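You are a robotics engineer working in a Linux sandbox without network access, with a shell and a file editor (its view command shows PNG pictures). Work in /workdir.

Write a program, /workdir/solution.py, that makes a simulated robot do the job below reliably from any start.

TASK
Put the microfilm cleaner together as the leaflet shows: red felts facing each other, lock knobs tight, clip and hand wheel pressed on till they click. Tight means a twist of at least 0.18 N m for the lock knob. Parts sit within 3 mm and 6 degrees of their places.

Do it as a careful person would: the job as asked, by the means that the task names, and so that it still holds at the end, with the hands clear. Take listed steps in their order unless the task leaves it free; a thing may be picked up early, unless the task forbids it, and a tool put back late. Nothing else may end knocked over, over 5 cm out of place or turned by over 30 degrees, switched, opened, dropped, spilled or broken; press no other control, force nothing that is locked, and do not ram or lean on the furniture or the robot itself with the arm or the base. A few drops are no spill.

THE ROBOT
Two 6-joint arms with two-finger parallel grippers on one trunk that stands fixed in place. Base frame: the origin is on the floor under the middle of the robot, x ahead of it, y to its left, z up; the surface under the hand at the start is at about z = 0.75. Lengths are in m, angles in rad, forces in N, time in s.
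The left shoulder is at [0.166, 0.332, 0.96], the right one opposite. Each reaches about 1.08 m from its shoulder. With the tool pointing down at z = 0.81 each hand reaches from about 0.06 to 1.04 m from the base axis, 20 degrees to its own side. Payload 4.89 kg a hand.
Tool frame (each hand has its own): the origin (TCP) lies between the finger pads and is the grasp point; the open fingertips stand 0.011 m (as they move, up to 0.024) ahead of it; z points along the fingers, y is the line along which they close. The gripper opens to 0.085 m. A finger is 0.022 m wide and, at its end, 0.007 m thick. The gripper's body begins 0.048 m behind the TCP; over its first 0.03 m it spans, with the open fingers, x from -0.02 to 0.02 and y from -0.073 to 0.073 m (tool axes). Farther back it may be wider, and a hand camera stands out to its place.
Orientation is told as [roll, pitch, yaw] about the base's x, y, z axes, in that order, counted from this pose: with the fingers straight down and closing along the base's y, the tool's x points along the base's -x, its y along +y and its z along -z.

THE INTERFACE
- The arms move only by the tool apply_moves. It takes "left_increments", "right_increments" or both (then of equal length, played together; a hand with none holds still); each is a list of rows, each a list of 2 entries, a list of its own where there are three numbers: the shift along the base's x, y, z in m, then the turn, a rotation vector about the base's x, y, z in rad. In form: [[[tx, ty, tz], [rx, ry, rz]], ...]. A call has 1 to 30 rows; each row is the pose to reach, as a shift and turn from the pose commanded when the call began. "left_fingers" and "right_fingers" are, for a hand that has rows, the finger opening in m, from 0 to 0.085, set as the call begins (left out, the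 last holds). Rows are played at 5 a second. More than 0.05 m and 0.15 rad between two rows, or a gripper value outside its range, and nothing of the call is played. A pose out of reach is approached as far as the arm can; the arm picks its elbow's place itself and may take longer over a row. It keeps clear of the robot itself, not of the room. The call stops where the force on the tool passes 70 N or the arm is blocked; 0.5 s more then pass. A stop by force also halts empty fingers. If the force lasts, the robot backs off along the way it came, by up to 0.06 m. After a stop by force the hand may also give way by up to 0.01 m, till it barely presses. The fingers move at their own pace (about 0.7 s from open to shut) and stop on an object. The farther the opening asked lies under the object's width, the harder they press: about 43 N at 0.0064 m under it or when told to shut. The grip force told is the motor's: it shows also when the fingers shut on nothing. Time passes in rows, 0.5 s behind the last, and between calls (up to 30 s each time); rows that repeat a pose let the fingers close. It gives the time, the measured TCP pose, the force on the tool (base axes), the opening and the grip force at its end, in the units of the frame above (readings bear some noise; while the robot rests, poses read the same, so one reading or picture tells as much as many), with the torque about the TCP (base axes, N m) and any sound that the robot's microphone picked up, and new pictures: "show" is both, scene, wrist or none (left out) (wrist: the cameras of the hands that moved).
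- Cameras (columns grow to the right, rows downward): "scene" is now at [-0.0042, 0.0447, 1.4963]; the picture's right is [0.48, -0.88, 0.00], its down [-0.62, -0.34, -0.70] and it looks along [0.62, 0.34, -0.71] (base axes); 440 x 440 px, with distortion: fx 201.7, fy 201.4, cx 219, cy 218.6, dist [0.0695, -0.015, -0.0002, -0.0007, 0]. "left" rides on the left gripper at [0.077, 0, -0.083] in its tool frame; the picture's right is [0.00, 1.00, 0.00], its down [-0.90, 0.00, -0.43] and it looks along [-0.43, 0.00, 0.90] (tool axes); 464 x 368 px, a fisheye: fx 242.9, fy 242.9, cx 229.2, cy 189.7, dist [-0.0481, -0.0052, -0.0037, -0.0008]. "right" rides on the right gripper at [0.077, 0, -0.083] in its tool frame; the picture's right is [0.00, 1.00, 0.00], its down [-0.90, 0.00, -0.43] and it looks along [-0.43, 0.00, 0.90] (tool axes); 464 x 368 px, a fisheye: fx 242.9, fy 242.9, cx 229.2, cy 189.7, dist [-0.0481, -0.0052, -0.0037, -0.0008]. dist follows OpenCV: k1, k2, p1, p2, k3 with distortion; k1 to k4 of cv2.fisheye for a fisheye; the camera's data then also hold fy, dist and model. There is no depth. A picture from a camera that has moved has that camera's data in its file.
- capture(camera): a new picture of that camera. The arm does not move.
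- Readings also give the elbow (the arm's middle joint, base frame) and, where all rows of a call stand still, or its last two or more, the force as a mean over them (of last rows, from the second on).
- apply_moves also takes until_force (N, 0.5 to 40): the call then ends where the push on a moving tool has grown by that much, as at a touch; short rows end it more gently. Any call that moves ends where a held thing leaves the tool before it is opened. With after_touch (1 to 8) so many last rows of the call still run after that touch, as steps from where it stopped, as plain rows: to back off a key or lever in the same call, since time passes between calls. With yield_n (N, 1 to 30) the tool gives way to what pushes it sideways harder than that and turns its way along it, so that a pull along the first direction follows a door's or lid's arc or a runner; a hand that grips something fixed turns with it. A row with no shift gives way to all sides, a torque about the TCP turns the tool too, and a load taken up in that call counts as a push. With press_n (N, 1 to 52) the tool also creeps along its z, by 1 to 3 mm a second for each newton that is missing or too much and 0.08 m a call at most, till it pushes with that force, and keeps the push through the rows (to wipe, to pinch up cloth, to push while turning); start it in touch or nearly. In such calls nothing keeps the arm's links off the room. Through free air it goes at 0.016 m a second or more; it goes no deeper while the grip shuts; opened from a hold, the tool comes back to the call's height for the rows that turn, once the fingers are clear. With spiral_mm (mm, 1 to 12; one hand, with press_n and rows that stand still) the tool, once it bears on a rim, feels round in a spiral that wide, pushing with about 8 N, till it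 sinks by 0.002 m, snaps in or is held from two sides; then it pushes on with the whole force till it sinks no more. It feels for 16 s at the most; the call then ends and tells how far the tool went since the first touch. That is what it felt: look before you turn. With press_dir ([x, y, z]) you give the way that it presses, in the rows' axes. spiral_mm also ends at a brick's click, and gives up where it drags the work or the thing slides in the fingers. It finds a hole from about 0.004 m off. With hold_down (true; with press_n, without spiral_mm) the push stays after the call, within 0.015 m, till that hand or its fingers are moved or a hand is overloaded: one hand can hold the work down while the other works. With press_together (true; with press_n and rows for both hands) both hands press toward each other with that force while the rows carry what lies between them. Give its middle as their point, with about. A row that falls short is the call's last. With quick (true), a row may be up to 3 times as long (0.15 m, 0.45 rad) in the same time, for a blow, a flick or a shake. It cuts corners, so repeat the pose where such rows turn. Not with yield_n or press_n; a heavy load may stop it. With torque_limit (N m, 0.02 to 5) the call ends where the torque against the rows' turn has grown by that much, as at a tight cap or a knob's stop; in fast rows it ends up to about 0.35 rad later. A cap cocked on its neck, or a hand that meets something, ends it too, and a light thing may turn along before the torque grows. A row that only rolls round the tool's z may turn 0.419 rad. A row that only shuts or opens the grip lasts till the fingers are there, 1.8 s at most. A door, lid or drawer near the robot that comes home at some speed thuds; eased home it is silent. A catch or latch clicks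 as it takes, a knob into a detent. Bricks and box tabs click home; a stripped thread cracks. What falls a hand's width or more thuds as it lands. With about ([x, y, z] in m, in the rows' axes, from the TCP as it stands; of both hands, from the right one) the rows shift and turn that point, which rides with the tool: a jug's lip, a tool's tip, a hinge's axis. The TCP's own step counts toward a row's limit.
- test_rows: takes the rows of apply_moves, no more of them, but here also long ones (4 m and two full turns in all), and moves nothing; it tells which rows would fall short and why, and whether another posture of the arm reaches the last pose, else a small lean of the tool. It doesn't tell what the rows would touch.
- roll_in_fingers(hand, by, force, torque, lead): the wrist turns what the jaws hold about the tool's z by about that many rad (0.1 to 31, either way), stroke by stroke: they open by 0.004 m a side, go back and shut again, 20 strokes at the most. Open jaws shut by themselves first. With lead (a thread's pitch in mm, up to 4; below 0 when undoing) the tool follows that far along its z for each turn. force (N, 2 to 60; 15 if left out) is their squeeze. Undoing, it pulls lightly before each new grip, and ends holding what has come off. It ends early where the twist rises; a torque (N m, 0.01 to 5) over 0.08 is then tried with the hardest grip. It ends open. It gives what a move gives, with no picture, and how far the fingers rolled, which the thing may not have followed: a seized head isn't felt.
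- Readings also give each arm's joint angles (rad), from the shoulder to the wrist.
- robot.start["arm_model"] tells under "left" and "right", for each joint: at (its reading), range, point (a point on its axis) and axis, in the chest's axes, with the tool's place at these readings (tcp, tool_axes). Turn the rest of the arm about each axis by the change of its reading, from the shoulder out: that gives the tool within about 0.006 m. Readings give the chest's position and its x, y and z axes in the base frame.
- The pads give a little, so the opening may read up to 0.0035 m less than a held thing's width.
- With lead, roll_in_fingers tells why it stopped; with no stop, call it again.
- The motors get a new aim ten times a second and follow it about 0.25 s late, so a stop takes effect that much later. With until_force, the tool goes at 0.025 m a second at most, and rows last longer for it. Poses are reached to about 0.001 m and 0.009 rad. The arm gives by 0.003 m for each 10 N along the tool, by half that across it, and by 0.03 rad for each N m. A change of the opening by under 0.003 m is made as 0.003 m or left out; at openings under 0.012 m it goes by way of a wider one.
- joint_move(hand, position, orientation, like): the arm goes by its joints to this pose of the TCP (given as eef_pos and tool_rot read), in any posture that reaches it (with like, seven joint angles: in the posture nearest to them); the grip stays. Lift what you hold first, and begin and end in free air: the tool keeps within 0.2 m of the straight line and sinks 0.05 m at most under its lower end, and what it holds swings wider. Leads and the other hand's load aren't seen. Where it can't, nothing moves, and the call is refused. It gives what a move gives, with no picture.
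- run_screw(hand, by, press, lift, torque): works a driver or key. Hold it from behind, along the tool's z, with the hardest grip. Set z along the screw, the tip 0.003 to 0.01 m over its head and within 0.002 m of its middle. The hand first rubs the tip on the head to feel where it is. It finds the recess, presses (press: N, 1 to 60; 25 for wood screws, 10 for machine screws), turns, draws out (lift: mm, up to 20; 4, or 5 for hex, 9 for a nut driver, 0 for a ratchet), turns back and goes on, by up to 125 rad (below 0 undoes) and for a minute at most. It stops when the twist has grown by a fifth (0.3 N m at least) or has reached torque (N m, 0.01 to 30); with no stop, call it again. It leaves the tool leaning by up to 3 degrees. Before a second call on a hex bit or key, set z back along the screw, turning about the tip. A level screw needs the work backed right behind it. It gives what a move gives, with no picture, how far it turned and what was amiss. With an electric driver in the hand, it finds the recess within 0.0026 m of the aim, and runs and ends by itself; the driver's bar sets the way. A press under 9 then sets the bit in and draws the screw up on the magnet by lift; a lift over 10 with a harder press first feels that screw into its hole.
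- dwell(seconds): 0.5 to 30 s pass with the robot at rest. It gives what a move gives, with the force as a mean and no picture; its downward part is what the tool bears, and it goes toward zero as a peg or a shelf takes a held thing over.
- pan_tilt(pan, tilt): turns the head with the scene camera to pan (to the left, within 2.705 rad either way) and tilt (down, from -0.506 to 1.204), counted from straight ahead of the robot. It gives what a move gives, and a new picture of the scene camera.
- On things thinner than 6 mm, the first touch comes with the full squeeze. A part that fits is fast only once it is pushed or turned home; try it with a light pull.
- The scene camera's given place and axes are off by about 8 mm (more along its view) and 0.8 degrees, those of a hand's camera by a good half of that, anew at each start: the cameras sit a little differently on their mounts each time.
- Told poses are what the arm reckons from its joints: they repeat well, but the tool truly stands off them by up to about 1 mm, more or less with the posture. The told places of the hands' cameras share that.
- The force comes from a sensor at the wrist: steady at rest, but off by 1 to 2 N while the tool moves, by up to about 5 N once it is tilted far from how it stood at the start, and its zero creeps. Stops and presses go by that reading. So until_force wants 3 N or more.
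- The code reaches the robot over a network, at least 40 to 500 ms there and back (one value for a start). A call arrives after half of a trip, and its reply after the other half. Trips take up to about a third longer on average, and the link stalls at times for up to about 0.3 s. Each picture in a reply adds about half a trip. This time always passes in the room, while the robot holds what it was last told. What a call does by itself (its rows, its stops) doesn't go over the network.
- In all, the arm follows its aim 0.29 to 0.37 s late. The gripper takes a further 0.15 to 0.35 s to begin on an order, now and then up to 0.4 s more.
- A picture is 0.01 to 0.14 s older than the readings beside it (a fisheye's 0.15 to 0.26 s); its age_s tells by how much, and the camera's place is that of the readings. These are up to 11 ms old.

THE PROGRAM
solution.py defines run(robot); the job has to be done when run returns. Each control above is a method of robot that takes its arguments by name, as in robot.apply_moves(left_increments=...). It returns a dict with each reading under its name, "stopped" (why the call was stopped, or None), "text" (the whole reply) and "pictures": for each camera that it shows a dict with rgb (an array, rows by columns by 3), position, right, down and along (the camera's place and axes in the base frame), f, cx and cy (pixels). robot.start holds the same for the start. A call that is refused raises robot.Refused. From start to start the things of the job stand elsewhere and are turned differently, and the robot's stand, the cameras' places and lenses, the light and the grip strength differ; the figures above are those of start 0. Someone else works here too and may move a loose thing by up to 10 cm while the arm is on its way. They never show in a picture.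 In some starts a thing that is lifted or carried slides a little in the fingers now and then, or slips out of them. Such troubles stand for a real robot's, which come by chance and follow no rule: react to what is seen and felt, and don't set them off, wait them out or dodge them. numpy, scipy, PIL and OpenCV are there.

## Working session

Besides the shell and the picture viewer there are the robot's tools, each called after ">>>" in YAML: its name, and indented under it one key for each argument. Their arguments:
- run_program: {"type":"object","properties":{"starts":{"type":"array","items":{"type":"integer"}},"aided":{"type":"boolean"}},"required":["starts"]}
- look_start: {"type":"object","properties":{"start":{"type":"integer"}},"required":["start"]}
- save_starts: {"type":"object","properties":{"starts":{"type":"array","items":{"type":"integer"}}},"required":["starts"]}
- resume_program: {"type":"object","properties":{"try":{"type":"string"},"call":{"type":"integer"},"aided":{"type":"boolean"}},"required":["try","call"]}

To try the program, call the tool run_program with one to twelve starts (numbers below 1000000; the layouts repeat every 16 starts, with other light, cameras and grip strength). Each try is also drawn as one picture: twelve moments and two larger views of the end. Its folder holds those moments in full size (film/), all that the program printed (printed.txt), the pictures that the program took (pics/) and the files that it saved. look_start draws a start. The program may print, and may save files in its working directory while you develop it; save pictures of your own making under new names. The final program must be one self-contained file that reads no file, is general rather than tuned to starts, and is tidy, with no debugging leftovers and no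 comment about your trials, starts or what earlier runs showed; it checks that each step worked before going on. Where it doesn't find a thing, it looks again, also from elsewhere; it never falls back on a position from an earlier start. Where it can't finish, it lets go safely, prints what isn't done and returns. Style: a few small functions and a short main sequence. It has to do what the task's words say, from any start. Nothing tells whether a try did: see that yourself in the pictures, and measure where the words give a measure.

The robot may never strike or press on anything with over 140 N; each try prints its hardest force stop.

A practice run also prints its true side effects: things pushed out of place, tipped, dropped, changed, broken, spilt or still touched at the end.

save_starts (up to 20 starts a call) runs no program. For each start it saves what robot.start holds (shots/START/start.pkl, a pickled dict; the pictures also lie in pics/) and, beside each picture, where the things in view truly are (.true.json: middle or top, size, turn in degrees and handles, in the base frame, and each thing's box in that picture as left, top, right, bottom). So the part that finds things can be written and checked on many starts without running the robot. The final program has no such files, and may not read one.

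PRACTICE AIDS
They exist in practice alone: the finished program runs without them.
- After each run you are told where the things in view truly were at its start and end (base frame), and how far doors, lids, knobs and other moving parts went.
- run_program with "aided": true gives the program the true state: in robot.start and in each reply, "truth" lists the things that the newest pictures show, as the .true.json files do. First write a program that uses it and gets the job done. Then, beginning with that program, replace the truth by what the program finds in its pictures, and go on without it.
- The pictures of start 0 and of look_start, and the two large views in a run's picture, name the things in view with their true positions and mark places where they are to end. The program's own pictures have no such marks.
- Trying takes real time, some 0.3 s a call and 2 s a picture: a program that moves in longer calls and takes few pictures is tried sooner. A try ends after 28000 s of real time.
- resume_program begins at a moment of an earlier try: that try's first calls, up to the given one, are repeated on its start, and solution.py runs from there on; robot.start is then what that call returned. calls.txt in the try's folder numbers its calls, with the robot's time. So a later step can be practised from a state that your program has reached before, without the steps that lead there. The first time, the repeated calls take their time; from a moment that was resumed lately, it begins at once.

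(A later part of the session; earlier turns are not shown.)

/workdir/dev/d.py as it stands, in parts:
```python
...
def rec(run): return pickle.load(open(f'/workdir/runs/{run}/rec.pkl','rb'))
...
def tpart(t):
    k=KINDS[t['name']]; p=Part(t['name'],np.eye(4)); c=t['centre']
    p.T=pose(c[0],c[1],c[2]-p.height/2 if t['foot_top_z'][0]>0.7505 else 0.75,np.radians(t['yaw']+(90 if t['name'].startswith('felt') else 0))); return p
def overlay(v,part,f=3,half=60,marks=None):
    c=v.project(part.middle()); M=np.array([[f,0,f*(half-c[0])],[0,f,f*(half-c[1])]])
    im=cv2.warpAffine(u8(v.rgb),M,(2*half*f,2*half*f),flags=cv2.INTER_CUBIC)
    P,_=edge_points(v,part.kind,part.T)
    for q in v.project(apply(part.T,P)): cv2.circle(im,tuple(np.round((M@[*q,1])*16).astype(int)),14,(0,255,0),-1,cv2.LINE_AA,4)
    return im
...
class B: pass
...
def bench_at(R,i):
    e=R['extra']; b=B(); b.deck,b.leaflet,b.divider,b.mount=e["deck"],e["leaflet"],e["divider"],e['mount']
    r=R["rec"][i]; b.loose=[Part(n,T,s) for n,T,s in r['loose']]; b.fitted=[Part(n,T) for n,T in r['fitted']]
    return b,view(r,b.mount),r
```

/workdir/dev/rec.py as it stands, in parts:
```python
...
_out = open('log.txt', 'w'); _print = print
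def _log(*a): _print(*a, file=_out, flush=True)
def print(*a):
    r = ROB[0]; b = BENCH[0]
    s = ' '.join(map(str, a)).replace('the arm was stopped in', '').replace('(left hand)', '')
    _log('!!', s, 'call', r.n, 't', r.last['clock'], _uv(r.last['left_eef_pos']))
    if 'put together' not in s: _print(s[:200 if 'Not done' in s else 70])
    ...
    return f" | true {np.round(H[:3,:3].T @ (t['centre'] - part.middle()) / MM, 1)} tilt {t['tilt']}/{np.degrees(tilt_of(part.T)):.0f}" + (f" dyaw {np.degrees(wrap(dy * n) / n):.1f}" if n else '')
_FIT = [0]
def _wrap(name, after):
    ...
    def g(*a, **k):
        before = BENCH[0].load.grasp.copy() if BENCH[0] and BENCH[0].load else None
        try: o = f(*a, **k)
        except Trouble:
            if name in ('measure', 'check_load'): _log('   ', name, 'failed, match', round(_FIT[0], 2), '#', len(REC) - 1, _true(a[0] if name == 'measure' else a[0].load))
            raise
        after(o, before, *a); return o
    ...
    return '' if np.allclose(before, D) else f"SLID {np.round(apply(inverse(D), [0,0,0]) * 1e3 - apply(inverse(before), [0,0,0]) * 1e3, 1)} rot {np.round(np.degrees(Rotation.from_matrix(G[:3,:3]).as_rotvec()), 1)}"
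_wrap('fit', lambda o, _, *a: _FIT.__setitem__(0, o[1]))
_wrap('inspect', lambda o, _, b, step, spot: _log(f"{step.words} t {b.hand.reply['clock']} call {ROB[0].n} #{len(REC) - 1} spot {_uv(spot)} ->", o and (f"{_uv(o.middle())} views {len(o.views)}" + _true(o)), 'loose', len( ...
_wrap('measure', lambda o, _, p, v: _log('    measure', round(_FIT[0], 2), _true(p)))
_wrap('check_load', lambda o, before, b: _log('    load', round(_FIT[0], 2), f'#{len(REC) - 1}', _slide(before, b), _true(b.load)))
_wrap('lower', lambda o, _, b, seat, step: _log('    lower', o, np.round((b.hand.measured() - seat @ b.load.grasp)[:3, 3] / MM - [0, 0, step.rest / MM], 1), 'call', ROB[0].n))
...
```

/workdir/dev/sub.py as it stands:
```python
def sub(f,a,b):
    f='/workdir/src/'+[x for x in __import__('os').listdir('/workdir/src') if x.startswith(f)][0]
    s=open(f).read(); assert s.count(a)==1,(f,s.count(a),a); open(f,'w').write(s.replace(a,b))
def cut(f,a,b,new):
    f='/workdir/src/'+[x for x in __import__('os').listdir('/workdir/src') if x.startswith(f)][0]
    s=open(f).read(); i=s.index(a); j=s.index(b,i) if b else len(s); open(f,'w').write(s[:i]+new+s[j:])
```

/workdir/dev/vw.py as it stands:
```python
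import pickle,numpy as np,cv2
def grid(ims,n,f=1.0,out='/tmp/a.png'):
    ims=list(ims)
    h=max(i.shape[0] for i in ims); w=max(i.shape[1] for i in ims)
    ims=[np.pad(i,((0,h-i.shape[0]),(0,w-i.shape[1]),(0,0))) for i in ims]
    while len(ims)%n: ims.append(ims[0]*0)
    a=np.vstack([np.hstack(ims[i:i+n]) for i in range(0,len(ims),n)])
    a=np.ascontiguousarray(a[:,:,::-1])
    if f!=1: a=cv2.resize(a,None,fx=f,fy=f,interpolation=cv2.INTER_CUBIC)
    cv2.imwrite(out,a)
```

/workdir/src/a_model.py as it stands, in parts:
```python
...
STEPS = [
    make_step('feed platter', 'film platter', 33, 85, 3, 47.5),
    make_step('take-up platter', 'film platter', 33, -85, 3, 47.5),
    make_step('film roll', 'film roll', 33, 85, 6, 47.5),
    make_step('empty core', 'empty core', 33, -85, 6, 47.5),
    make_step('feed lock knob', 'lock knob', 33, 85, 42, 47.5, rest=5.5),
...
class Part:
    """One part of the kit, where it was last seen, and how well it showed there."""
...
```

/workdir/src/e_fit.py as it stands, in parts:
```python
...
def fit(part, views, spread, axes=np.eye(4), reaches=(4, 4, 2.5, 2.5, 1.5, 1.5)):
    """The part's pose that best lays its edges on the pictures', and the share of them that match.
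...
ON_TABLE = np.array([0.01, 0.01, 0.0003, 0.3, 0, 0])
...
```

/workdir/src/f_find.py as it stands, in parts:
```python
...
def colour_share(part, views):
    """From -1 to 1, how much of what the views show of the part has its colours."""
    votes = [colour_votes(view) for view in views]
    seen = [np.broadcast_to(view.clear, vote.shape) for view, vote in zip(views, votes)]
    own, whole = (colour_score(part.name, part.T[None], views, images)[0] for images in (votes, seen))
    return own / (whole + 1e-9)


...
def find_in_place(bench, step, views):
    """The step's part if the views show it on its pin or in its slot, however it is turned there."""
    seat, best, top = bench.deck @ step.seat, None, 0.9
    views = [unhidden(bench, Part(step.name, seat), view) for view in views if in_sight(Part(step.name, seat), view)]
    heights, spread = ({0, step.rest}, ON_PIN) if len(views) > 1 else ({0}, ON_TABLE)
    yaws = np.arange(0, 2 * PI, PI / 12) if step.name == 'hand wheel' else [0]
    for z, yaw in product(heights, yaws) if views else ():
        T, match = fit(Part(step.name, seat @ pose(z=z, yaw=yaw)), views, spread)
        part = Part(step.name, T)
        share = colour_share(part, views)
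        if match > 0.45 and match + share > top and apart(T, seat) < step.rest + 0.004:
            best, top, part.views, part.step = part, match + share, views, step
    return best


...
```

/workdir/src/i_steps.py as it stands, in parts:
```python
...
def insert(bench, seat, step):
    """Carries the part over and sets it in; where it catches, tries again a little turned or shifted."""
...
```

>>> run_program:
  starts: [68,72,76,77]
  aided: true

```text
start 68: the program ran to its end; ended at 662 s after 359 calls; force stops 0; side effects: none; picture: runs/020_start68/film.png
truly, at the start (base frame, m): film platter middle [0.592, 0.628, 0.769], turned -176.0 degrees; film platter middle [0.442, 0.117, 0.769], turned -91.0 degrees; film roll middle [0.699, 0.119, 0.767], turned -149.0 degrees; empty core middle [0.697, 0.777, 0.767], turned -62.0 degrees; guide roller middle [0.867, 0.615, 0.77], turned -87.0 degrees; dust roller middle [0.714, 0.625, 0.769], turned -110.0 degrees; felt pad block middle [0.648, -0.038, 0.77], turned 105.0 degrees; felt pad block middle [0.603, -0.102, 0.77], turned 162.0 degrees; lock knob middle [0.848, 0.696, 0.759], turned 75.0 degrees; lock knob middle [0.807, -0.157, 0.759], turned -144.0 degrees; pad clip middle [0.515, 0.755, 0.756], turned -105.0 degrees; hand wheel middle [0.842, -0.023, 0.77], turned 159.0 degrees; cleaner deck middle [0.66, 0.35, 0.79], turned -90.0 degrees
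truly, at the end (base frame, m): film platter middle [0.692, 0.435, 0.802], turned -180.0 degrees; film platter middle [0.693, 0.265, 0.802], turned -90.0 degrees; film roll middle [0.692, 0.435, 0.803], turned -129.0 degrees; empty core middle [0.693, 0.265, 0.803], turned -115.0 degrees; guide roller middle [0.606, 0.28, 0.803], turned -51.0 degrees; dust roller middle [0.605, 0.46, 0.802], turned -118.0 degrees; felt pad block middle [0.616, 0.355, 0.8], turned 91.0 degrees; felt pad block middle [0.595, 0.355, 0.8], turned -90.0 degrees; lock knob middle [0.693, 0.435, 0.831], turned 159.0 degrees; lock knob middle [0.693, 0.265, 0.831], turned -7.0 degrees; pad clip middle [0.606, 0.355, 0.827], turned -90.0 degrees; hand wheel middle [0.606, 0.224, 0.803], turned -90.0 degrees; cleaner deck middle [0.66, 0.35, 0.79], turned -90.0 degrees; leaflet middle [0.87, 0.356, 0.883], turned -88.0 degrees
truly, parts that move: lamp three post turns from -25 (shut) to 25 (open) degrees: 0 at the start, 0 to 0 on the way, 0 at the end; lamp three shade turns from -50 (shut) to 50 (open) degrees: 0 at the start, 0 to 0 on the way, 0 at the end

start 72: the program ran to its end; ended at 1016 s after 528 calls; force stops 0; side effects: none; picture: runs/020_start72/film.png
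truly, at the start (base frame, m): film platter middle [0.691, 0.583, 0.769], turned -85.0 degrees; film platter middle [0.748, 0.034, 0.769], turned -80.0 degrees; film roll middle [0.509, 0.032, 0.767], turned -1.0 degrees; empty core middle [0.899, 0.793, 0.767], turned -111.0 degrees; guide roller middle [0.922, 0.607, 0.77], turned -100.0 degrees; dust roller middle [0.555, 0.761, 0.769], turned 6.0 degrees; felt pad block middle [0.509, 0.229, 0.77], turned -79.0 degrees; felt pad block middle [0.658, 0.091, 0.77], turned 127.0 degrees; lock knob middle [0.686, 0.791, 0.759], turned 94.0 degrees; lock knob middle [0.857, 0.074, 0.759], turned 152.0 degrees; pad clip middle [0.766, 0.73, 0.756], turned -175.0 degrees; hand wheel middle [0.852, -0.099, 0.77], turned 127.0 degrees; cleaner deck middle [0.66, 0.35, 0.79], turned -90.0 degrees
truly, at the end (base frame, m): film platter middle [0.693, 0.435, 0.802], turned -90.0 degrees; film platter middle [0.693, 0.265, 0.802], turned -90.0 degrees; film roll middle [0.692, 0.436, 0.803], turned 27.0 degrees; empty core middle [0.693, 0.265, 0.803], turned -117.0 degrees; guide roller middle [0.606, 0.28, 0.803], turned -121.0 degrees; dust roller middle [0.605, 0.46, 0.802], turned -14.0 degrees; felt pad block middle [0.617, 0.356, 0.8], turned 90.0 degrees; felt pad block middle [0.595, 0.355, 0.8], turned -89.0 degrees; lock knob middle [0.693, 0.435, 0.831], turned 154.0 degrees; lock knob middle [0.693, 0.265, 0.831], turned -155.0 degrees; pad clip middle [0.606, 0.355, 0.827], turned -90.0 degrees; hand wheel middle [0.606, 0.224, 0.803], turned -90.0 degrees; cleaner deck middle [0.66, 0.35, 0.79], turned -90.0 degrees; leaflet middle [0.879, 0.35, 0.883], turned -90.0 degrees
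truly, parts that move: lamp three post turns from -25 (shut) to 25 (open) degrees: 0 at the start, 0 to 0 on the way, 0 at the end; lamp three shade turns from -50 (shut) to 50 (open) degrees: 0 at the start, 0 to 0 on the way, 0 at the end
far felt:  row 8 : the held thing left the tool; the commanded pose is
far felt:  row 18 : the held thing left the tool; the commanded pose i

start 76: the program ran to its end; ended at 726 s after 351 calls; force stops 0; side effects: none; picture: runs/020_start76/film.png
truly, at the start (base frame, m): film platter middle [0.688, 0.688, 0.769], turned -3.0 degrees; film platter middle [0.495, 0.129, 0.769], turned 108.0 degrees; film roll middle [0.757, 0.016, 0.767], turned 131.0 degrees; empty core middle [0.533, 0.743, 0.767], turned 12.0 degrees; guide roller middle [0.888, 0.706, 0.77], turned -28.0 degrees; dust roller middle [0.449, 0.577, 0.769], turned -150.0 degrees; felt pad block middle [0.637, -0.017, 0.77], turned -66.0 degrees; felt pad block middle [0.632, 0.095, 0.77], turned 12.0 degrees; lock knob middle [0.57, 0.857, 0.759], turned -20.0 degrees; lock knob middle [0.704, -0.077, 0.759], turned -158.0 degrees; pad clip middle [0.765, 0.887, 0.756], turned 130.0 degrees; hand wheel middle [0.789, 0.107, 0.77], turned 94.0 degrees; cleaner deck middle [0.61, 0.4, 0.79], turned -90.0 degrees; leaflet middle [0.829, 0.4, 0.883], turned -90.0 degrees
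truly, at the end (base frame, m): film platter middle [0.642, 0.485, 0.802], turned -1.0 degrees; film platter middle [0.642, 0.315, 0.802], turned 90.0 degrees; film roll middle [0.642, 0.486, 0.803], turned -172.0 degrees; empty core middle [0.642, 0.315, 0.803], turned -46.0 degrees; guide roller middle [0.556, 0.33, 0.803], turned 25.0 degrees; dust roller middle [0.555, 0.51, 0.802], turned -174.0 degrees; felt pad block middle [0.545, 0.405, 0.8], turned -90.0 degrees; felt pad block middle [0.567, 0.406, 0.8], turned 90.0 degrees; lock knob middle [0.643, 0.485, 0.831], turned 39.0 degrees; lock knob middle [0.643, 0.315, 0.831], turned -32.0 degrees; pad clip middle [0.556, 0.405, 0.827], turned 90.0 degrees; hand wheel middle [0.556, 0.274, 0.803], turned -89.0 degrees; cleaner deck middle [0.61, 0.4, 0.79], turned -90.0 degrees; leaflet middle [0.829, 0.4, 0.883], turned -90.0 degrees
truly, parts that move: lamp three post turns from -25 (shut) to 25 (open) degrees: 0 at the start, 0 to 0 on the way, 0 at the end; lamp three shade turns from -50 (shut) to 50 (open) degrees: 0 at the start, 0 to 0 on the way, 0 at the end
feed lock knob: the part does not seem to sit in its place

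start 77: the program ran to its end; ended at 689 s after 377 calls; force stops 0; side effects: none; picture: runs/020_start77/film.png
truly, at the start (base frame, m): film platter middle [0.724, 0.625, 0.769], turned -102.0 degrees; film platter middle [0.724, 0.09, 0.769], turned -78.0 degrees; film roll middle [0.489, 0.044, 0.767], turned -26.0 degrees; empty core middle [0.838, 0.629, 0.767], turned -73.0 degrees; guide roller middle [0.621, 0.737, 0.77], turned 39.0 degrees; dust roller middle [0.742, 0.727, 0.769], turned -42.0 degrees; felt pad block middle [0.856, 0.046, 0.77], turned -73.0 degrees; felt pad block middle [0.51, 0.134, 0.77], turned -163.0 degrees; lock knob middle [0.781, 0.809, 0.759], turned 8.0 degrees; lock knob middle [0.564, -0.028, 0.759], turned -23.0 degrees; pad clip middle [0.528, 0.655, 0.756], turned 157.0 degrees; hand wheel middle [0.821, -0.084, 0.77], turned 70.0 degrees; cleaner deck middle [0.66, 0.35, 0.79], turned -90.0 degrees; leaflet middle [0.879, 0.35, 0.883], turned -90.0 degrees
truly, at the end (base frame, m): film platter middle [0.693, 0.435, 0.802], turned -90.0 degrees; film platter middle [0.693, 0.266, 0.802], turned -90.0 degrees; film roll middle [0.693, 0.436, 0.803], turned 5.0 degrees; empty core middle [0.693, 0.266, 0.803], turned -5.0 degrees; guide roller middle [0.606, 0.28, 0.803], turned -51.0 degrees; dust roller middle [0.605, 0.46, 0.802], turned -46.0 degrees; felt pad block middle [0.595, 0.356, 0.8], turned -90.0 degrees; felt pad block middle [0.616, 0.355, 0.8], turned 91.0 degrees; lock knob middle [0.693, 0.435, 0.831], turned 92.0 degrees; lock knob middle [0.693, 0.265, 0.831], turned 122.0 degrees; pad clip middle [0.606, 0.355, 0.827], turned -90.0 degrees; hand wheel middle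 [0.606, 0.224, 0.803], turned -90.0 degrees; cleaner deck middle [0.66, 0.35, 0.79], turned -90.0 degrees; leaflet middle [0.879, 0.35, 0.883], turned -90.0 degrees
truly, parts that move: lamp three post turns from -25 (shut) to 25 (open) degrees: 0 at the start, 0 to 0 on the way, 0 at the end; lamp three shade turns from -50 (shut) to 50 (open) degrees: 0 at the start, 0 to 0 on the way, 0 at the end
film roll: the part slipped out of the fingers
take-up lock knob: the part slipped out of the fingers
```

```bash
cd /workdir; ls runs | tail -8; for s in 72; do cut -c1-200 runs/020_start$s/log.txt; done
```

```text
015_start77
015_start78
015_start79
016_start68
020_start68
020_start72
020_start76
020_start77
calibrated [ 1.7 -3.4 11.9 -2.4  3.5 -0.4] 0.5
feed platter t 55.6 call 34 #15 spot [ 33. 231. -10.] -> [ 31. 233. -11.] views 1 | true [ 0.8 -0.3 -0.2] tilt 0/0 dyaw 3.7 loose 12
    measure 0.71  | true [ 0.6 -0.5 -0.3] tilt 0/0 dyaw -0.3
    measure 0.77  | true [ 0.7 -0.5  0.4] tilt 0/0 dyaw -0.0
    load 0.28 #18   | true [ 0.8 -0.1  1.5] tilt 0/0 dyaw -0.0
    lower True [ 0.2 -0.4  1.7] call 45
    in place feed platter 1 (True, np.float64(1.0), 0.67, ' | true [ 0.4 -0.9 -0.2] tilt 0/0 dyaw 0.5') #19
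take-up platter t 84.1 call 51 #20 spot [  88. -316.  -10.] -> [  87. -317.  -11.] views 1 | true [ 0.9  0.6 -0.1] tilt 0/0 dyaw -5.8 loose 11
    measure 0.76  | true [ 0.8  0.4 -0.1] tilt 0/0 dyaw -0.3
    measure 0.77  | true [ 0.7  0.4 -0.4] tilt 0/0 dyaw -0.5
    load 0.29 #23   | true [0.4 1.  0.4] tilt 0/0 dyaw -0.3
    lower True [ 0.5 -0.1 -0.2] call 62
    in place take-up platter 1 (True, np.float64(1.0), 0.78, ' | true [ 0.3 -0.4 -0.2] tilt 0/0 dyaw -0.7') #24
film roll t 111.5 call 68 #25 spot [-152. -318.  -13.] -> [-151. -317.  -13.] views 1 | true [ 0.8 -1.  -0.1] tilt 0/0 loose 10
    measure 0.89  | true [ 0.8 -0.6 -0.2] tilt 0/0
    measure 0.89  | true [ 0.8 -0.8 -0.3] tilt 0/0
    load 0.19 #28   | true [0.4 0.2 0.5] tilt 0/0
    lower True [-0.5  0.   0.3] call 79
    in place film roll 1 (True, np.float64(0.15), 0.92, ' | true [0.1 0.1 0.1] tilt 0/0') #29
empty core t 142.1 call 85 #30 spot [242. 441. -12.] -> [241. 442. -12.] views 1 | true [ 0.1  0.4 -0.3] tilt 0/0 loose 9
    ferry empty core (np.float64(0.15), np.float64(0.15), array([ 50., 270., -30.]))
    measure 0.98  | true [ 0.1  0.5 -0.3] tilt 0/0
    measure 0.93  | true [ 0.1  0.4 -0.3] tilt 0/0
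    in place empty core 3 None #35
empty core t 178.1 call 102 #35 spot [ 50. 270. -12.] -> [ 50. 271. -13.] views 3 | true [ 0.4 -0.1 -0.4] tilt 0/0 loose 9
    measure 0.98  | true [ 0.1 -0.6 -0.3] tilt 0/0
    measure 0.97  | true [ 0.1 -0.6 -0.5] tilt 0/0
    load 0.12 #38   | true [0.4 0.9 0.1] tilt 0/0
    lower True [ 0.4 -0.7  0.4] call 113
    in place empty core 1 (True, np.float64(0.63), 0.83, ' | true [ 0.6 -0.1  0.1] tilt 0/0') #39
feed lock knob t 209.8 call 119 #40 spot [ 27. 440. -20.] -> [ 27. 440. -21.] views 1 | true [0.5 0.4 0. ] tilt 0/0 loose 8
    measure 0.76  | true [ 0.7 -0.  -0.1] tilt 0/0
    measure 0.78  | true [ 0.7 -0.  -0. ] tilt 0/0
    load 0.34 #43   | true [-0.8 -0.4 -0.3] tilt 0/0
    lower True [-1.2 -0.2 -0.2] call 130
    twist True [-0.23, -0.1, 0.36] -0.3
    in place feed lock knob 1 (True, np.float64(0.98), 0.67, ' | true [ 1.  -0.1  0. ] tilt 0/0') #44
take-up lock knob t 305.2 call 167 #45 spot [ 197. -276.  -21.] -> [ 197. -276.  -21.] views 1 | true [0.2 0.3 0. ] tilt 0/0 loose 7
    measure 0.69  | true [ 0.5 -0.4  0.1] tilt 0/0
    measure 0.74  | true [ 0.5 -0.3  0.2] tilt 0/0
    load 0.26 #48   | true [-0.9 -0.4 -0.3] tilt 0/0
    lower True [-0.3 -0.2 -0.4] call 178
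    twist False [-0.08, -0.08, 0.01] -0.3
    twist False [-0.05, 0.05, 0.05] -0.3
    twist False [-0.44, 0.12, 0.12] -0.3
    twist False [0.27, -0.1, 0.27] -0.3
    twist True [0.4, -0.24, 0.43] -0.05
    in place take-up lock knob 1 (True, np.float64(0.82), 0.63, ' | true [ 0.9 -0.2 -0.1] tilt 0/0') #49
far felt t 454.1 call 254 #50 spot [-151. -121.  -10.] -> [-152. -120.  -10.] views 1 | true [ 1.6 -0.3  0.1] tilt 0/0 dyaw -0.2 loose 6
    ferry felt pad block (np.float64(0.0), np.float64(0.0), array([-160., -120.,  -30.]))
    measure 0.84  | true [ 1.1 -0.6  0. ] tilt 0/0 dyaw -0.6
    measure 0.79  | true [ 1.1 -0.7 -0.2] tilt 0/0 dyaw -0.2
!! far felt:  row 8 : the held thing left the tool; the commanded pose is now the measured one call 262 t 470.0 [-161. -122.   66.]
    in place far felt 3 None #55
far felt t 488.7 call 271 #55 spot [-160. -120.  -10.] -> [-127. -143.  -14.] views 3 | true [-0.4  0.5 -0.7] tilt 90/88 dyaw -88.9 loose 6
    ferry felt pad block (np.float64(0.04), np.float64(0.04), array([-220., -150.,  -15.]))
    measure 0.86  | true [0.7 0.1 0.3] tilt 90/89 dyaw -90.0
    measure 0.87  | true [0.7 0.  0.4] tilt 90/89 dyaw -90.2
    in place far felt 3 None #60
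far felt t 530.2 call 288 #60 spot [-211. -132.  -14.] -> [-211. -131.  -14.] views 3 | true [ 0.8  0.3 -0.6] tilt 90/90 dyaw -89.3 loose 6
    ferry felt pad block (np.float64(0.78), np.float64(0.79), array([-160., -270.,  -30.]))
    measure 0.88  | true [-0.2 -0.6 -0.1] tilt 90/90 dyaw -88.9
    measure 0.85  | true [ 0.2 -0.7  0. ] tilt 90/91 dyaw -88.7
    in place far felt 3 None #65
far felt t 575.8 call 305 #65 spot [-160. -270.  -10.] -> [-160. -270.  -10.] views 3 | true [ 0.3  1.5 -0. ] tilt 0/0 dyaw -0.7 loose 5
    measure 0.85  | true [-0.7  1.1  0.1] tilt 0/0 dyaw -0.2
    measure 0.8  | true [-0.7  0.8  0.1] tilt 0/0 dyaw -0.1
!! far felt:  row 18 : the held thing left the tool; the commanded pose is now the measured one call 313 t 592.9 [-153.  -68.   71.]
calibrated [ 1.5 -3.  12.  -1.2  3.6 -0.1] 0.32
    in place far felt 3 None #78
far felt t 636.8 call 340 #78 spot [-155.  -66.   -9.] -> [-118.  -76.  -14.] views 3 | true [ 0.4  0.2 -0.8] tilt 90/89 dyaw -91.0 loose 5
    ferry felt pad block (np.float64(0.02), np.float64(0.02), array([-220.,  -90.,  -14.]))
    measure 0.83  | true [ 0.3 -0.7  0.2] tilt 90/89 dyaw -90.8
    measure 0.81  | true [ 0.3 -0.7  0.1] tilt 90/89 dyaw -90.6
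    in place far felt 3 None #83
far felt t 680.4 call 357 #83 spot [-217. -110.  -14.] -> [-217. -109.  -14.] views 3 | true [ 0.4  1.1 -0.5] tilt 90/89 dyaw -89.2 loose 5
    ferry felt pad block (np.float64(0.78), np.float64(0.79), array([-220., -270.,  -30.]))
    measure 0.92  | true [0.2 1.1 0.3] tilt 90/89 dyaw -89.0
    measure 0.9  | true [-0.1  1.   0.2] tilt 90/89 dyaw -88.8
    in place far felt 3 None #88
far felt t 723.5 call 374 #88 spot [-220. -270.   -9.] -> [-221. -269.  -10.] views 3 | true [-0.3  1.1  0.1] tilt 0/0 dyaw -0.5 loose 5
    measure 0.87  | true [-0.9  0.7 -0.1] tilt 0/0 dyaw -0.4
    measure 0.82  | true [-1.   0.5 -0.2] tilt 0/0 dyaw -0.4
    load 0.41 #91   | true [ 0.  -0.1  0.5] tilt 0/0 dyaw -0.0
    lower True [0.8 0.3 0.6] call 387
    in place far felt 1 (np.True_, np.float64(1.0), 0.74, ' | true [0.3 0.6 0.2] tilt 0/0 dyaw 2.2') #92
    in place far felt 1 (np.True_, np.float64(1.0), 0.74, ' | true [0.3 0.6 0.2] tilt 0/0 dyaw 2.2') #92
near felt t 755.8 call 393 #93 spot [  -3. -258.  -10.] -> [  -2. -258.  -10.] views 1 | true [ 0.6 -0.5  0.2] tilt 0/0 dyaw -2.0 loose 4
    measure 0.85  | true [-0.4  0.6  0.1] tilt 0/0 dyaw -0.3
    measure 0.81  | true [-0.5  0.5 -0.1] tilt 0/0 dyaw -0.1
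    load 0.33 #96   | true [1.3 0.  0. ] tilt 0/0 dyaw 0.6
    lower True [-0.5 -0.1  0.6] call 406
    in place near felt 1 (np.True_, np.float64(0.59), 0.79, ' | true [ 0.8 -0.2  0.2] tilt 0/0 dyaw 0.7') #97
    in place far felt 1 (np.False_, np.float64(0.71), 0.51, ' | true [-1.1 -0.7  0.2] tilt 0/0 dyaw -1.1') #97
    in place near felt 1 (np.True_, np.float64(0.59), 0.79, ' | true [ 0.8 -0.2  0.2] tilt 0/0 dyaw 0.7') #97
pad clip t 789.8 call 412 #98 spot [107. 380. -24.] -> [108. 379. -24.] views 1 | true [0.7 0.9 0.2] tilt 0/0 dyaw 0.0 loose 4
    measure 0.94  | true [0.4 0.8 0.2] tilt 0/0 dyaw -0.0
    measure 0.94  | true [0.3 0.7 0.1] tilt 0/0 dyaw -0.0
    load 0.23 #101   | true [-0.2 -0.6 -0.2] tilt 0/0 dyaw 0.1
    lower True [-0.1  0.4  0.1] call 423
   [force] 822.3 [-4.1, -1.7, 30.0] press_home do_step
   [heard] 823.6 snap
   [force] 823.6 [-6.6, -2.7, 35.1] press_home do_step
    in place pad clip 1 (np.True_, np.float64(1.0), 0.84, ' | true [-0.4 -0.8  0.3] tilt 0/0 dyaw 0.1') #102
dust roller t 830.1 call 437 #103 spot [-104.  411.  -10.] -> [-104.  411.  -11.] views 1 | true [ 0.5  0.  -0. ] tilt 0/0 loose 3
    measure 0.96  | true [0.5 0.  0.1] tilt 0/0
    measure 0.96  | true [0.4 0.1 0.1] tilt 0/0
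    load 0.12 #106   | true [ 0.1 -0.1  0.2] tilt 0/0
    lower True [ 0.4  0.4 -0.3] call 448
    in place dust roller 1 (True, np.float64(1.0), 0.89, ' | true [-0.5 -0.2  0.1] tilt 0/0') #107
guide roller t 859.3 call 454 #108 spot [264. 255.  -9.] -> [262. 256.  -9.] views 1 | true [ 0.7  1.3 -0.3] tilt 0/0 loose 2
    ferry guide roller (np.float64(0.6), np.float64(0.6), array([ 80., 390., -30.]))
    measure 0.78  | true [ 0.2  0.9 -1.1] tilt 0/0
    measure 0.69  | true [ 0.2  0.9 -0.9] tilt 0/0
    in place guide roller 3 None #113
guide roller t 897.4 call 471 #113 spot [ 80. 390. -10.] -> [ 81. 391.  -9.] views 3 | true [ 0.3  0.8 -0.3] tilt 0/0 loose 2
    measure 0.76  | true [ 0.8 -0.4 -0.2] tilt 0/0
    measure 0.77  | true [ 0.8 -0.3 -0.3] tilt 0/0
    load 0.24 #116   | true [-0.1  0.5  0.1] tilt 0/0
    lower True [-0.3 -0.3 -0.1] call 482
    in place guide roller 1 (True, np.float64(1.0), 0.7, ' | true [ 0.9  1.  -0.2] tilt 0/0') #117
hand wheel t 928.6 call 488 #118 spot [ 190. -448.  -10.] -> [ 192. -449.  -10.] views 1 | true [0.7 0.1 0. ] tilt 0/0 dyaw -0.1 loose 1
    ferry hand wheel (np.float64(0.3), np.float64(0.3), array([  50., -360.,  -30.]))
    measure 0.71  | true [ 1.6  0.2 -0.2] tilt 0/0 dyaw 0.3
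    measure 0.7  | true [ 1.6  0.2 -0.1] tilt 0/0 dyaw 0.5
    in place hand wheel 3 None #123
hand wheel t 964.4 call 505 #123 spot [  50. -360.  -10.] -> [  51. -360.  -10.] views 3 | true [0.4 0.4 0.5] tilt 0/0 dyaw -0.6 loose 1
    measure 0.74  | true [0.5 0.1 0.7] tilt 0/0 dyaw 0.4
    measure 0.73  | true [0.6 0.  0.5] tilt 0/0 dyaw 0.5
    load 0.19 #126   | true [ 0.2 -0.4  0.6] tilt 0/0 dyaw -0.2
    lower True [-0.4  0.  -0.6] call 516
   [heard] 1007.5 snap
    in place hand wheel 1 (np.True_, np.float64(0.81), 0.83, ' | true [0.  0.9 0.4] tilt 0/0 dyaw -0.9') #127
!! The cleaner is put together. call 526 t 1010.6 [ -55. -123.  107.]
END clock 1015.7 cpu 73.7
```

```bash
cd /workdir; for s in 76 77; do echo == $s; grep -n -B6 -A10 '!!' runs/020_start$s/log.txt | cut -c1-190 | head -60; done
```

```text
== 76
28-    measure 0.72  | true [-0.  -0.4 -0.2] tilt 0/0
29-    load 0.34 #38   | true [-0.2 -0.1 -0.3] tilt 0/0
30-    lower True [-0.1  0.1 -0.1] call 113
31-    twist False [0.05, -0.02, 0.03] -0.3
32-    twist True [0.23, -0.02, 0.32] -0.3
33-    in place feed lock knob 1 None #39
34:!! feed lock knob: the part does not seem to sit in its place call 159 t 314.2 [ 33.  85. 120.]
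35-    in place feed lock knob 3 (True, np.float64(0.46), 0.58, ' | true [ 1.1 -0.4 -0.5] tilt 0/0') #42
36-feed lock knob t 329.7 call 166 #42 spot [33. 85. 51.] -> [33. 86. 51.] views 3 | true [ 1.1 -0.4 -0.5] tilt 0/0 loose 8
37-take-up lock knob t 335.4 call 168 #43 spot [  93. -478.  -21.] -> [  93. -477.  -21.] views 1 | true [ 0.3 -0.  -0.3] tilt 0/0 loose 7
38-    measure 0.6  | true [-0.  -0.2 -0.4] tilt 0/0
39-    measure 0.66  | true [-0.2 -0.3 -0.5] tilt 0/0
40-    load 0.25 #46   | true [ 0.6 -0.1 -0.7] tilt 0/0
41-    lower True [-0.1 -0.2 -0.2] call 179
42-    twist True [-0.02, -0.05, 0.33] -0.2
43-    in place take-up lock knob 1 (True, np.float64(0.9), 0.46, ' | true [ 0.3 -1.1 -0.3] tilt 0/0') #47
44-far felt t 440.1 call 214 #48 spot [  22. -304.  -10.] -> [  22. -305.  -10.] views 1 | true [-0.2 -0.9 -0.2] tilt 0/0 dyaw 0.9 loose 6
--
84-    measure 0.71  | true [ 0.8 -0.1 -0.1] tilt 0/0 dyaw 1.1
85-    measure 0.72  | true [ 0.8 -0.3 -0.3] tilt 0/0 dyaw 0.5
86-    load 0.17 #81   | true [ 1.1 -0.1 -0.3] tilt 0/0 dyaw 1.0
87-    lower True [-0.4 -0.3 -0.7] call 339
88-   [heard] 717.1 snap
89-    in place hand wheel 1 (np.True_, np.float64(0.81), 0.79, ' | true [ 0.9 -0.3 -0.1] tilt 0/0 dyaw 0.1') #82
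90:!! The cleaner is put together. call 349 t 720.0 [ -55. -123.  107.]
91-END clock 725.9 cpu 35.9
== 77
11-    load 0.26 #23   | true [-0.4  0.2 -0.3] tilt 0/0 dyaw -0.1
12-    lower True [ 0.2 -0.1 -0. ] call 62
13-    in place take-up platter 1 (True, np.float64(1.0), 0.71, ' | true [-0.2  0.7 -0.4] tilt 0/0 dyaw -4.0') #24
14-film roll t 112.2 call 68 #25 spot [-172. -306.  -13.] -> [-172. -305.  -13.] views 1 | true [ 1.   0.2 -0.5] tilt 0/0 loose 10
15-    measure 0.92  | true [ 0.8 -0.1 -0.8] tilt 0/0
16-    measure 0.91  | true [ 0.8 -0.  -0.8] tilt 0/0
17:!! film roll: the part slipped out of the fingers call 75 t 123.4 [-173. -305.   41.]
18-    in place film roll 3 None #30
19-film roll t 143.3 call 84 #30 spot [-172. -306.  -13.] -> [-167. -304.  -13.] views 3 | true [ 0.2  0.1 -0.6] tilt 0/0 loose 10
20-    measure 0.92  | true [ 0.2 -0.4 -0.5] tilt 0/0
21-    measure 0.91  | true [ 0.2 -0.5 -0.5] tilt 0/0
22-    load 0.24 #33   | true [-0.   0.2 -0.3] tilt 0/0
23-    lower True [0.5 0.2 0.2] call 95
24-    in place film roll 1 (True, np.float64(0.65), 0.87, ' | true [ 0.   0.1 -0.4] tilt 0/0') #34
25-empty core t 175.2 call 101 #35 spot [179. 279. -13.] -> [179. 278. -12.] views 1 | true [ 0.3  0.4 -0.6] tilt 0/0 loose 9
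26-    measure 0.93  | true [-0.3  0.3 -0.6] tilt 0/0
27-    measure 0.92  | true [-0.4  0.2 -0.6] tilt 0/0
--
35-    lower True [-0.7  0.  -0.6] call 129
36-    twist True [-0.32, 0.02, 0.34] -0.1
37-    in place feed lock knob 1 (True, np.float64(0.99), 0.67, ' | true [ 0.5 -0.2 -0.3] tilt 0/0') #44
38-take-up lock knob t 307.4 call 166 #45 spot [ -96. -378.  -21.] -> [ -97. -378.  -21.] views 1 | true [ 0.1  0.1 -0.3] tilt 0/0 loose 7
39-    measure 0.62  | true [ 0.1  0.2 -0.3] tilt 0/0
40-    measure 0.68  | true [ 0.1  0.1 -0.2] tilt 0/0
41:!! take-up lock knob: the part slipped out of the fingers call 173 t 319.1 [ -96. -378.   35.]
42-    in place take-up lock knob 3 None #50
43-take-up lock knob t 337.9 call 182 #50 spot [ -97. -378.  -21.] -> [ -94. -376.  -21.] views 3 | true [-0.3  0.2 -0.1] tilt 0/0 loose 7
44-    measure 0.73  | true [ 0.1  0.2 -0.2] tilt 0/0
45-    measure 0.74  | true [ 0.   0.2 -0.3] tilt 0/0
46-    load 0.3 #53   | true [ 0.2 -0.7  0.2] tilt 0/0
47-    lower True [-0.1 -0.3 -0.5] call 193
48-    twist False [-0.18, -0.02, 0.03] -0.3
49-    twist True [-0.25, 0.1, 0.35] -0.25
50-    in place take-up lock knob 1 (True, np.float64(0.79), 0.67, ' | true [ 0.2 -0.1 -0.3] tilt 0/0') #54
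51-far felt t 447.0 call 240 #55 spot [-150. -216.   -9.] -> [-150. -216.  -10.] views 1 | true [ 0.1 -0.2 -0.2] tilt 0/0 dyaw 0.3 loose 6
--
93-    measure 0.79  | true [-0.2  0.4  0.4] tilt 0/0 dyaw -0.3
94-    measure 0.79  | true [-0.1  0.5  0.4] tilt 0/0 dyaw -0.9
95-    load 0.85 #88 SLID [-0.   0.  -6.4] rot [-0.  0.  0.]  | true [ 0.1  0.1 -6.8] tilt 2/0 dyaw -0.0
96-    lower True [-0.1  0.1  0.1] call 365
97-   [heard] 681.6 snap
98-    in place hand wheel 1 (np.True_, np.float64(0.82), 0.75, ' | true [ 0.1  0.  -0.1] tilt 0/0 dyaw -0.1') #89
99:!! The cleaner is put together. call 375 t 684.1 [ -54. -123.  106.]
100-END clock 689.1 cpu 37.2
```

```bash
cd /workdir/dev; python3 - <<'E'
from sub import *
sub('f',"""    seat, best, top = bench.deck @ step.seat, None, 0.9
""","""    least = 0.33 if bench.hand.fast else 0.45       # a part that was felt to be fast need not show so well
    seat, best, top = bench.deck @ step.seat, None, 2 * least
""")
sub('f',"if match > 0.45 and match + share > top","if match > least and match + share > top")
s=open('rec.py').read()
s=s.replace("_FIT = [0]","_FIT = [0] * 4").replace("_FIT.__setitem__(0, o[1])","(_FIT.insert(0, round(o[1], 2)), _FIT.pop())")
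s=s.replace("_log('    load', round(_FIT[0], 2),","_log('    load', _FIT[::-1],").replace("'failed, match', round(_FIT[0], 2)","'failed, match', _FIT[::-1]")
s=s.replace("def _log(*a): _print(*a, file=_out, flush=True)","def _log(*a): _print(' '.join(map(str, a)).replace('np.float64', '').replace('np.', '').replace('array', ''), file=_out, flush=True)")
open('rec.py','w').write(s)
s=open('d.py').read()
s=s.replace("""    r=R["rec"][i]; b.loose""","""    b.hand=B(); b.hand.fast=False; b.trail={}
    r=R["rec"][i]; b.loose""")
open('d.py','w').write(s)
E
cd ..; cat > /tmp/q.py <<'E'
import sys; sys.path.insert(0,'/workdir/dev')
from d import *
R=rec('020_start76'); ims=[]
for i,k in((39,4),(47,5),(35,4),(36,4)):
    b,v,r=bench_at(R,i); p=Part('lock knob',b.deck@STEPS[k].seat)
    if i in(35,36): p=tpart(min([t for t in r['truth'] if t['name']=='lock knob'],key=lambda t:np.linalg.norm(t['centre']-v.hand[:3,3])))
    p.T,m=fit(p,[v],ON_TABLE); print(i,m,colour_share(p,[v])); ims.append(overlay(v,p,3,50))
cv2.imwrite('/tmp/a.png',np.hstack(ims)[...,::-1])
E
python3 /tmp/q.py
```

```text
39 0.43089430894308944 0.9019231140641075
47 0.45901639344262296 0.9039999871424351
35 0.6446280991735537 0.9495657829555055
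36 0.7377049180327869 0.9146210584965364
```

View /tmp/a.png

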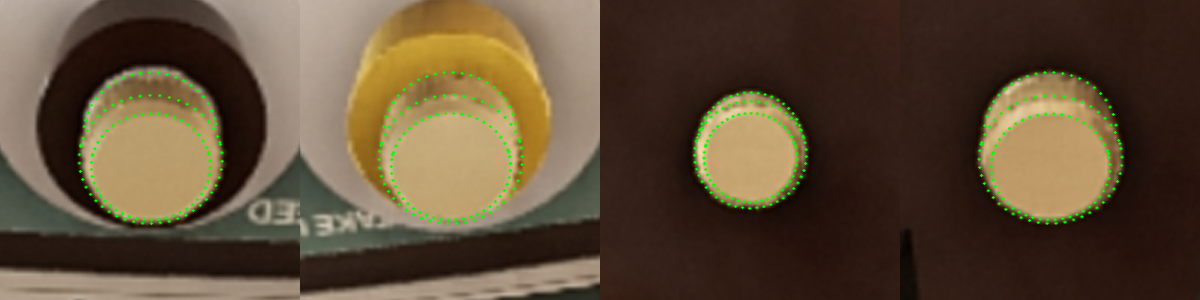

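```bash
cd /workdir; cat src/*.py dev/rec.py > solution.py
```

```text
(no output)
```

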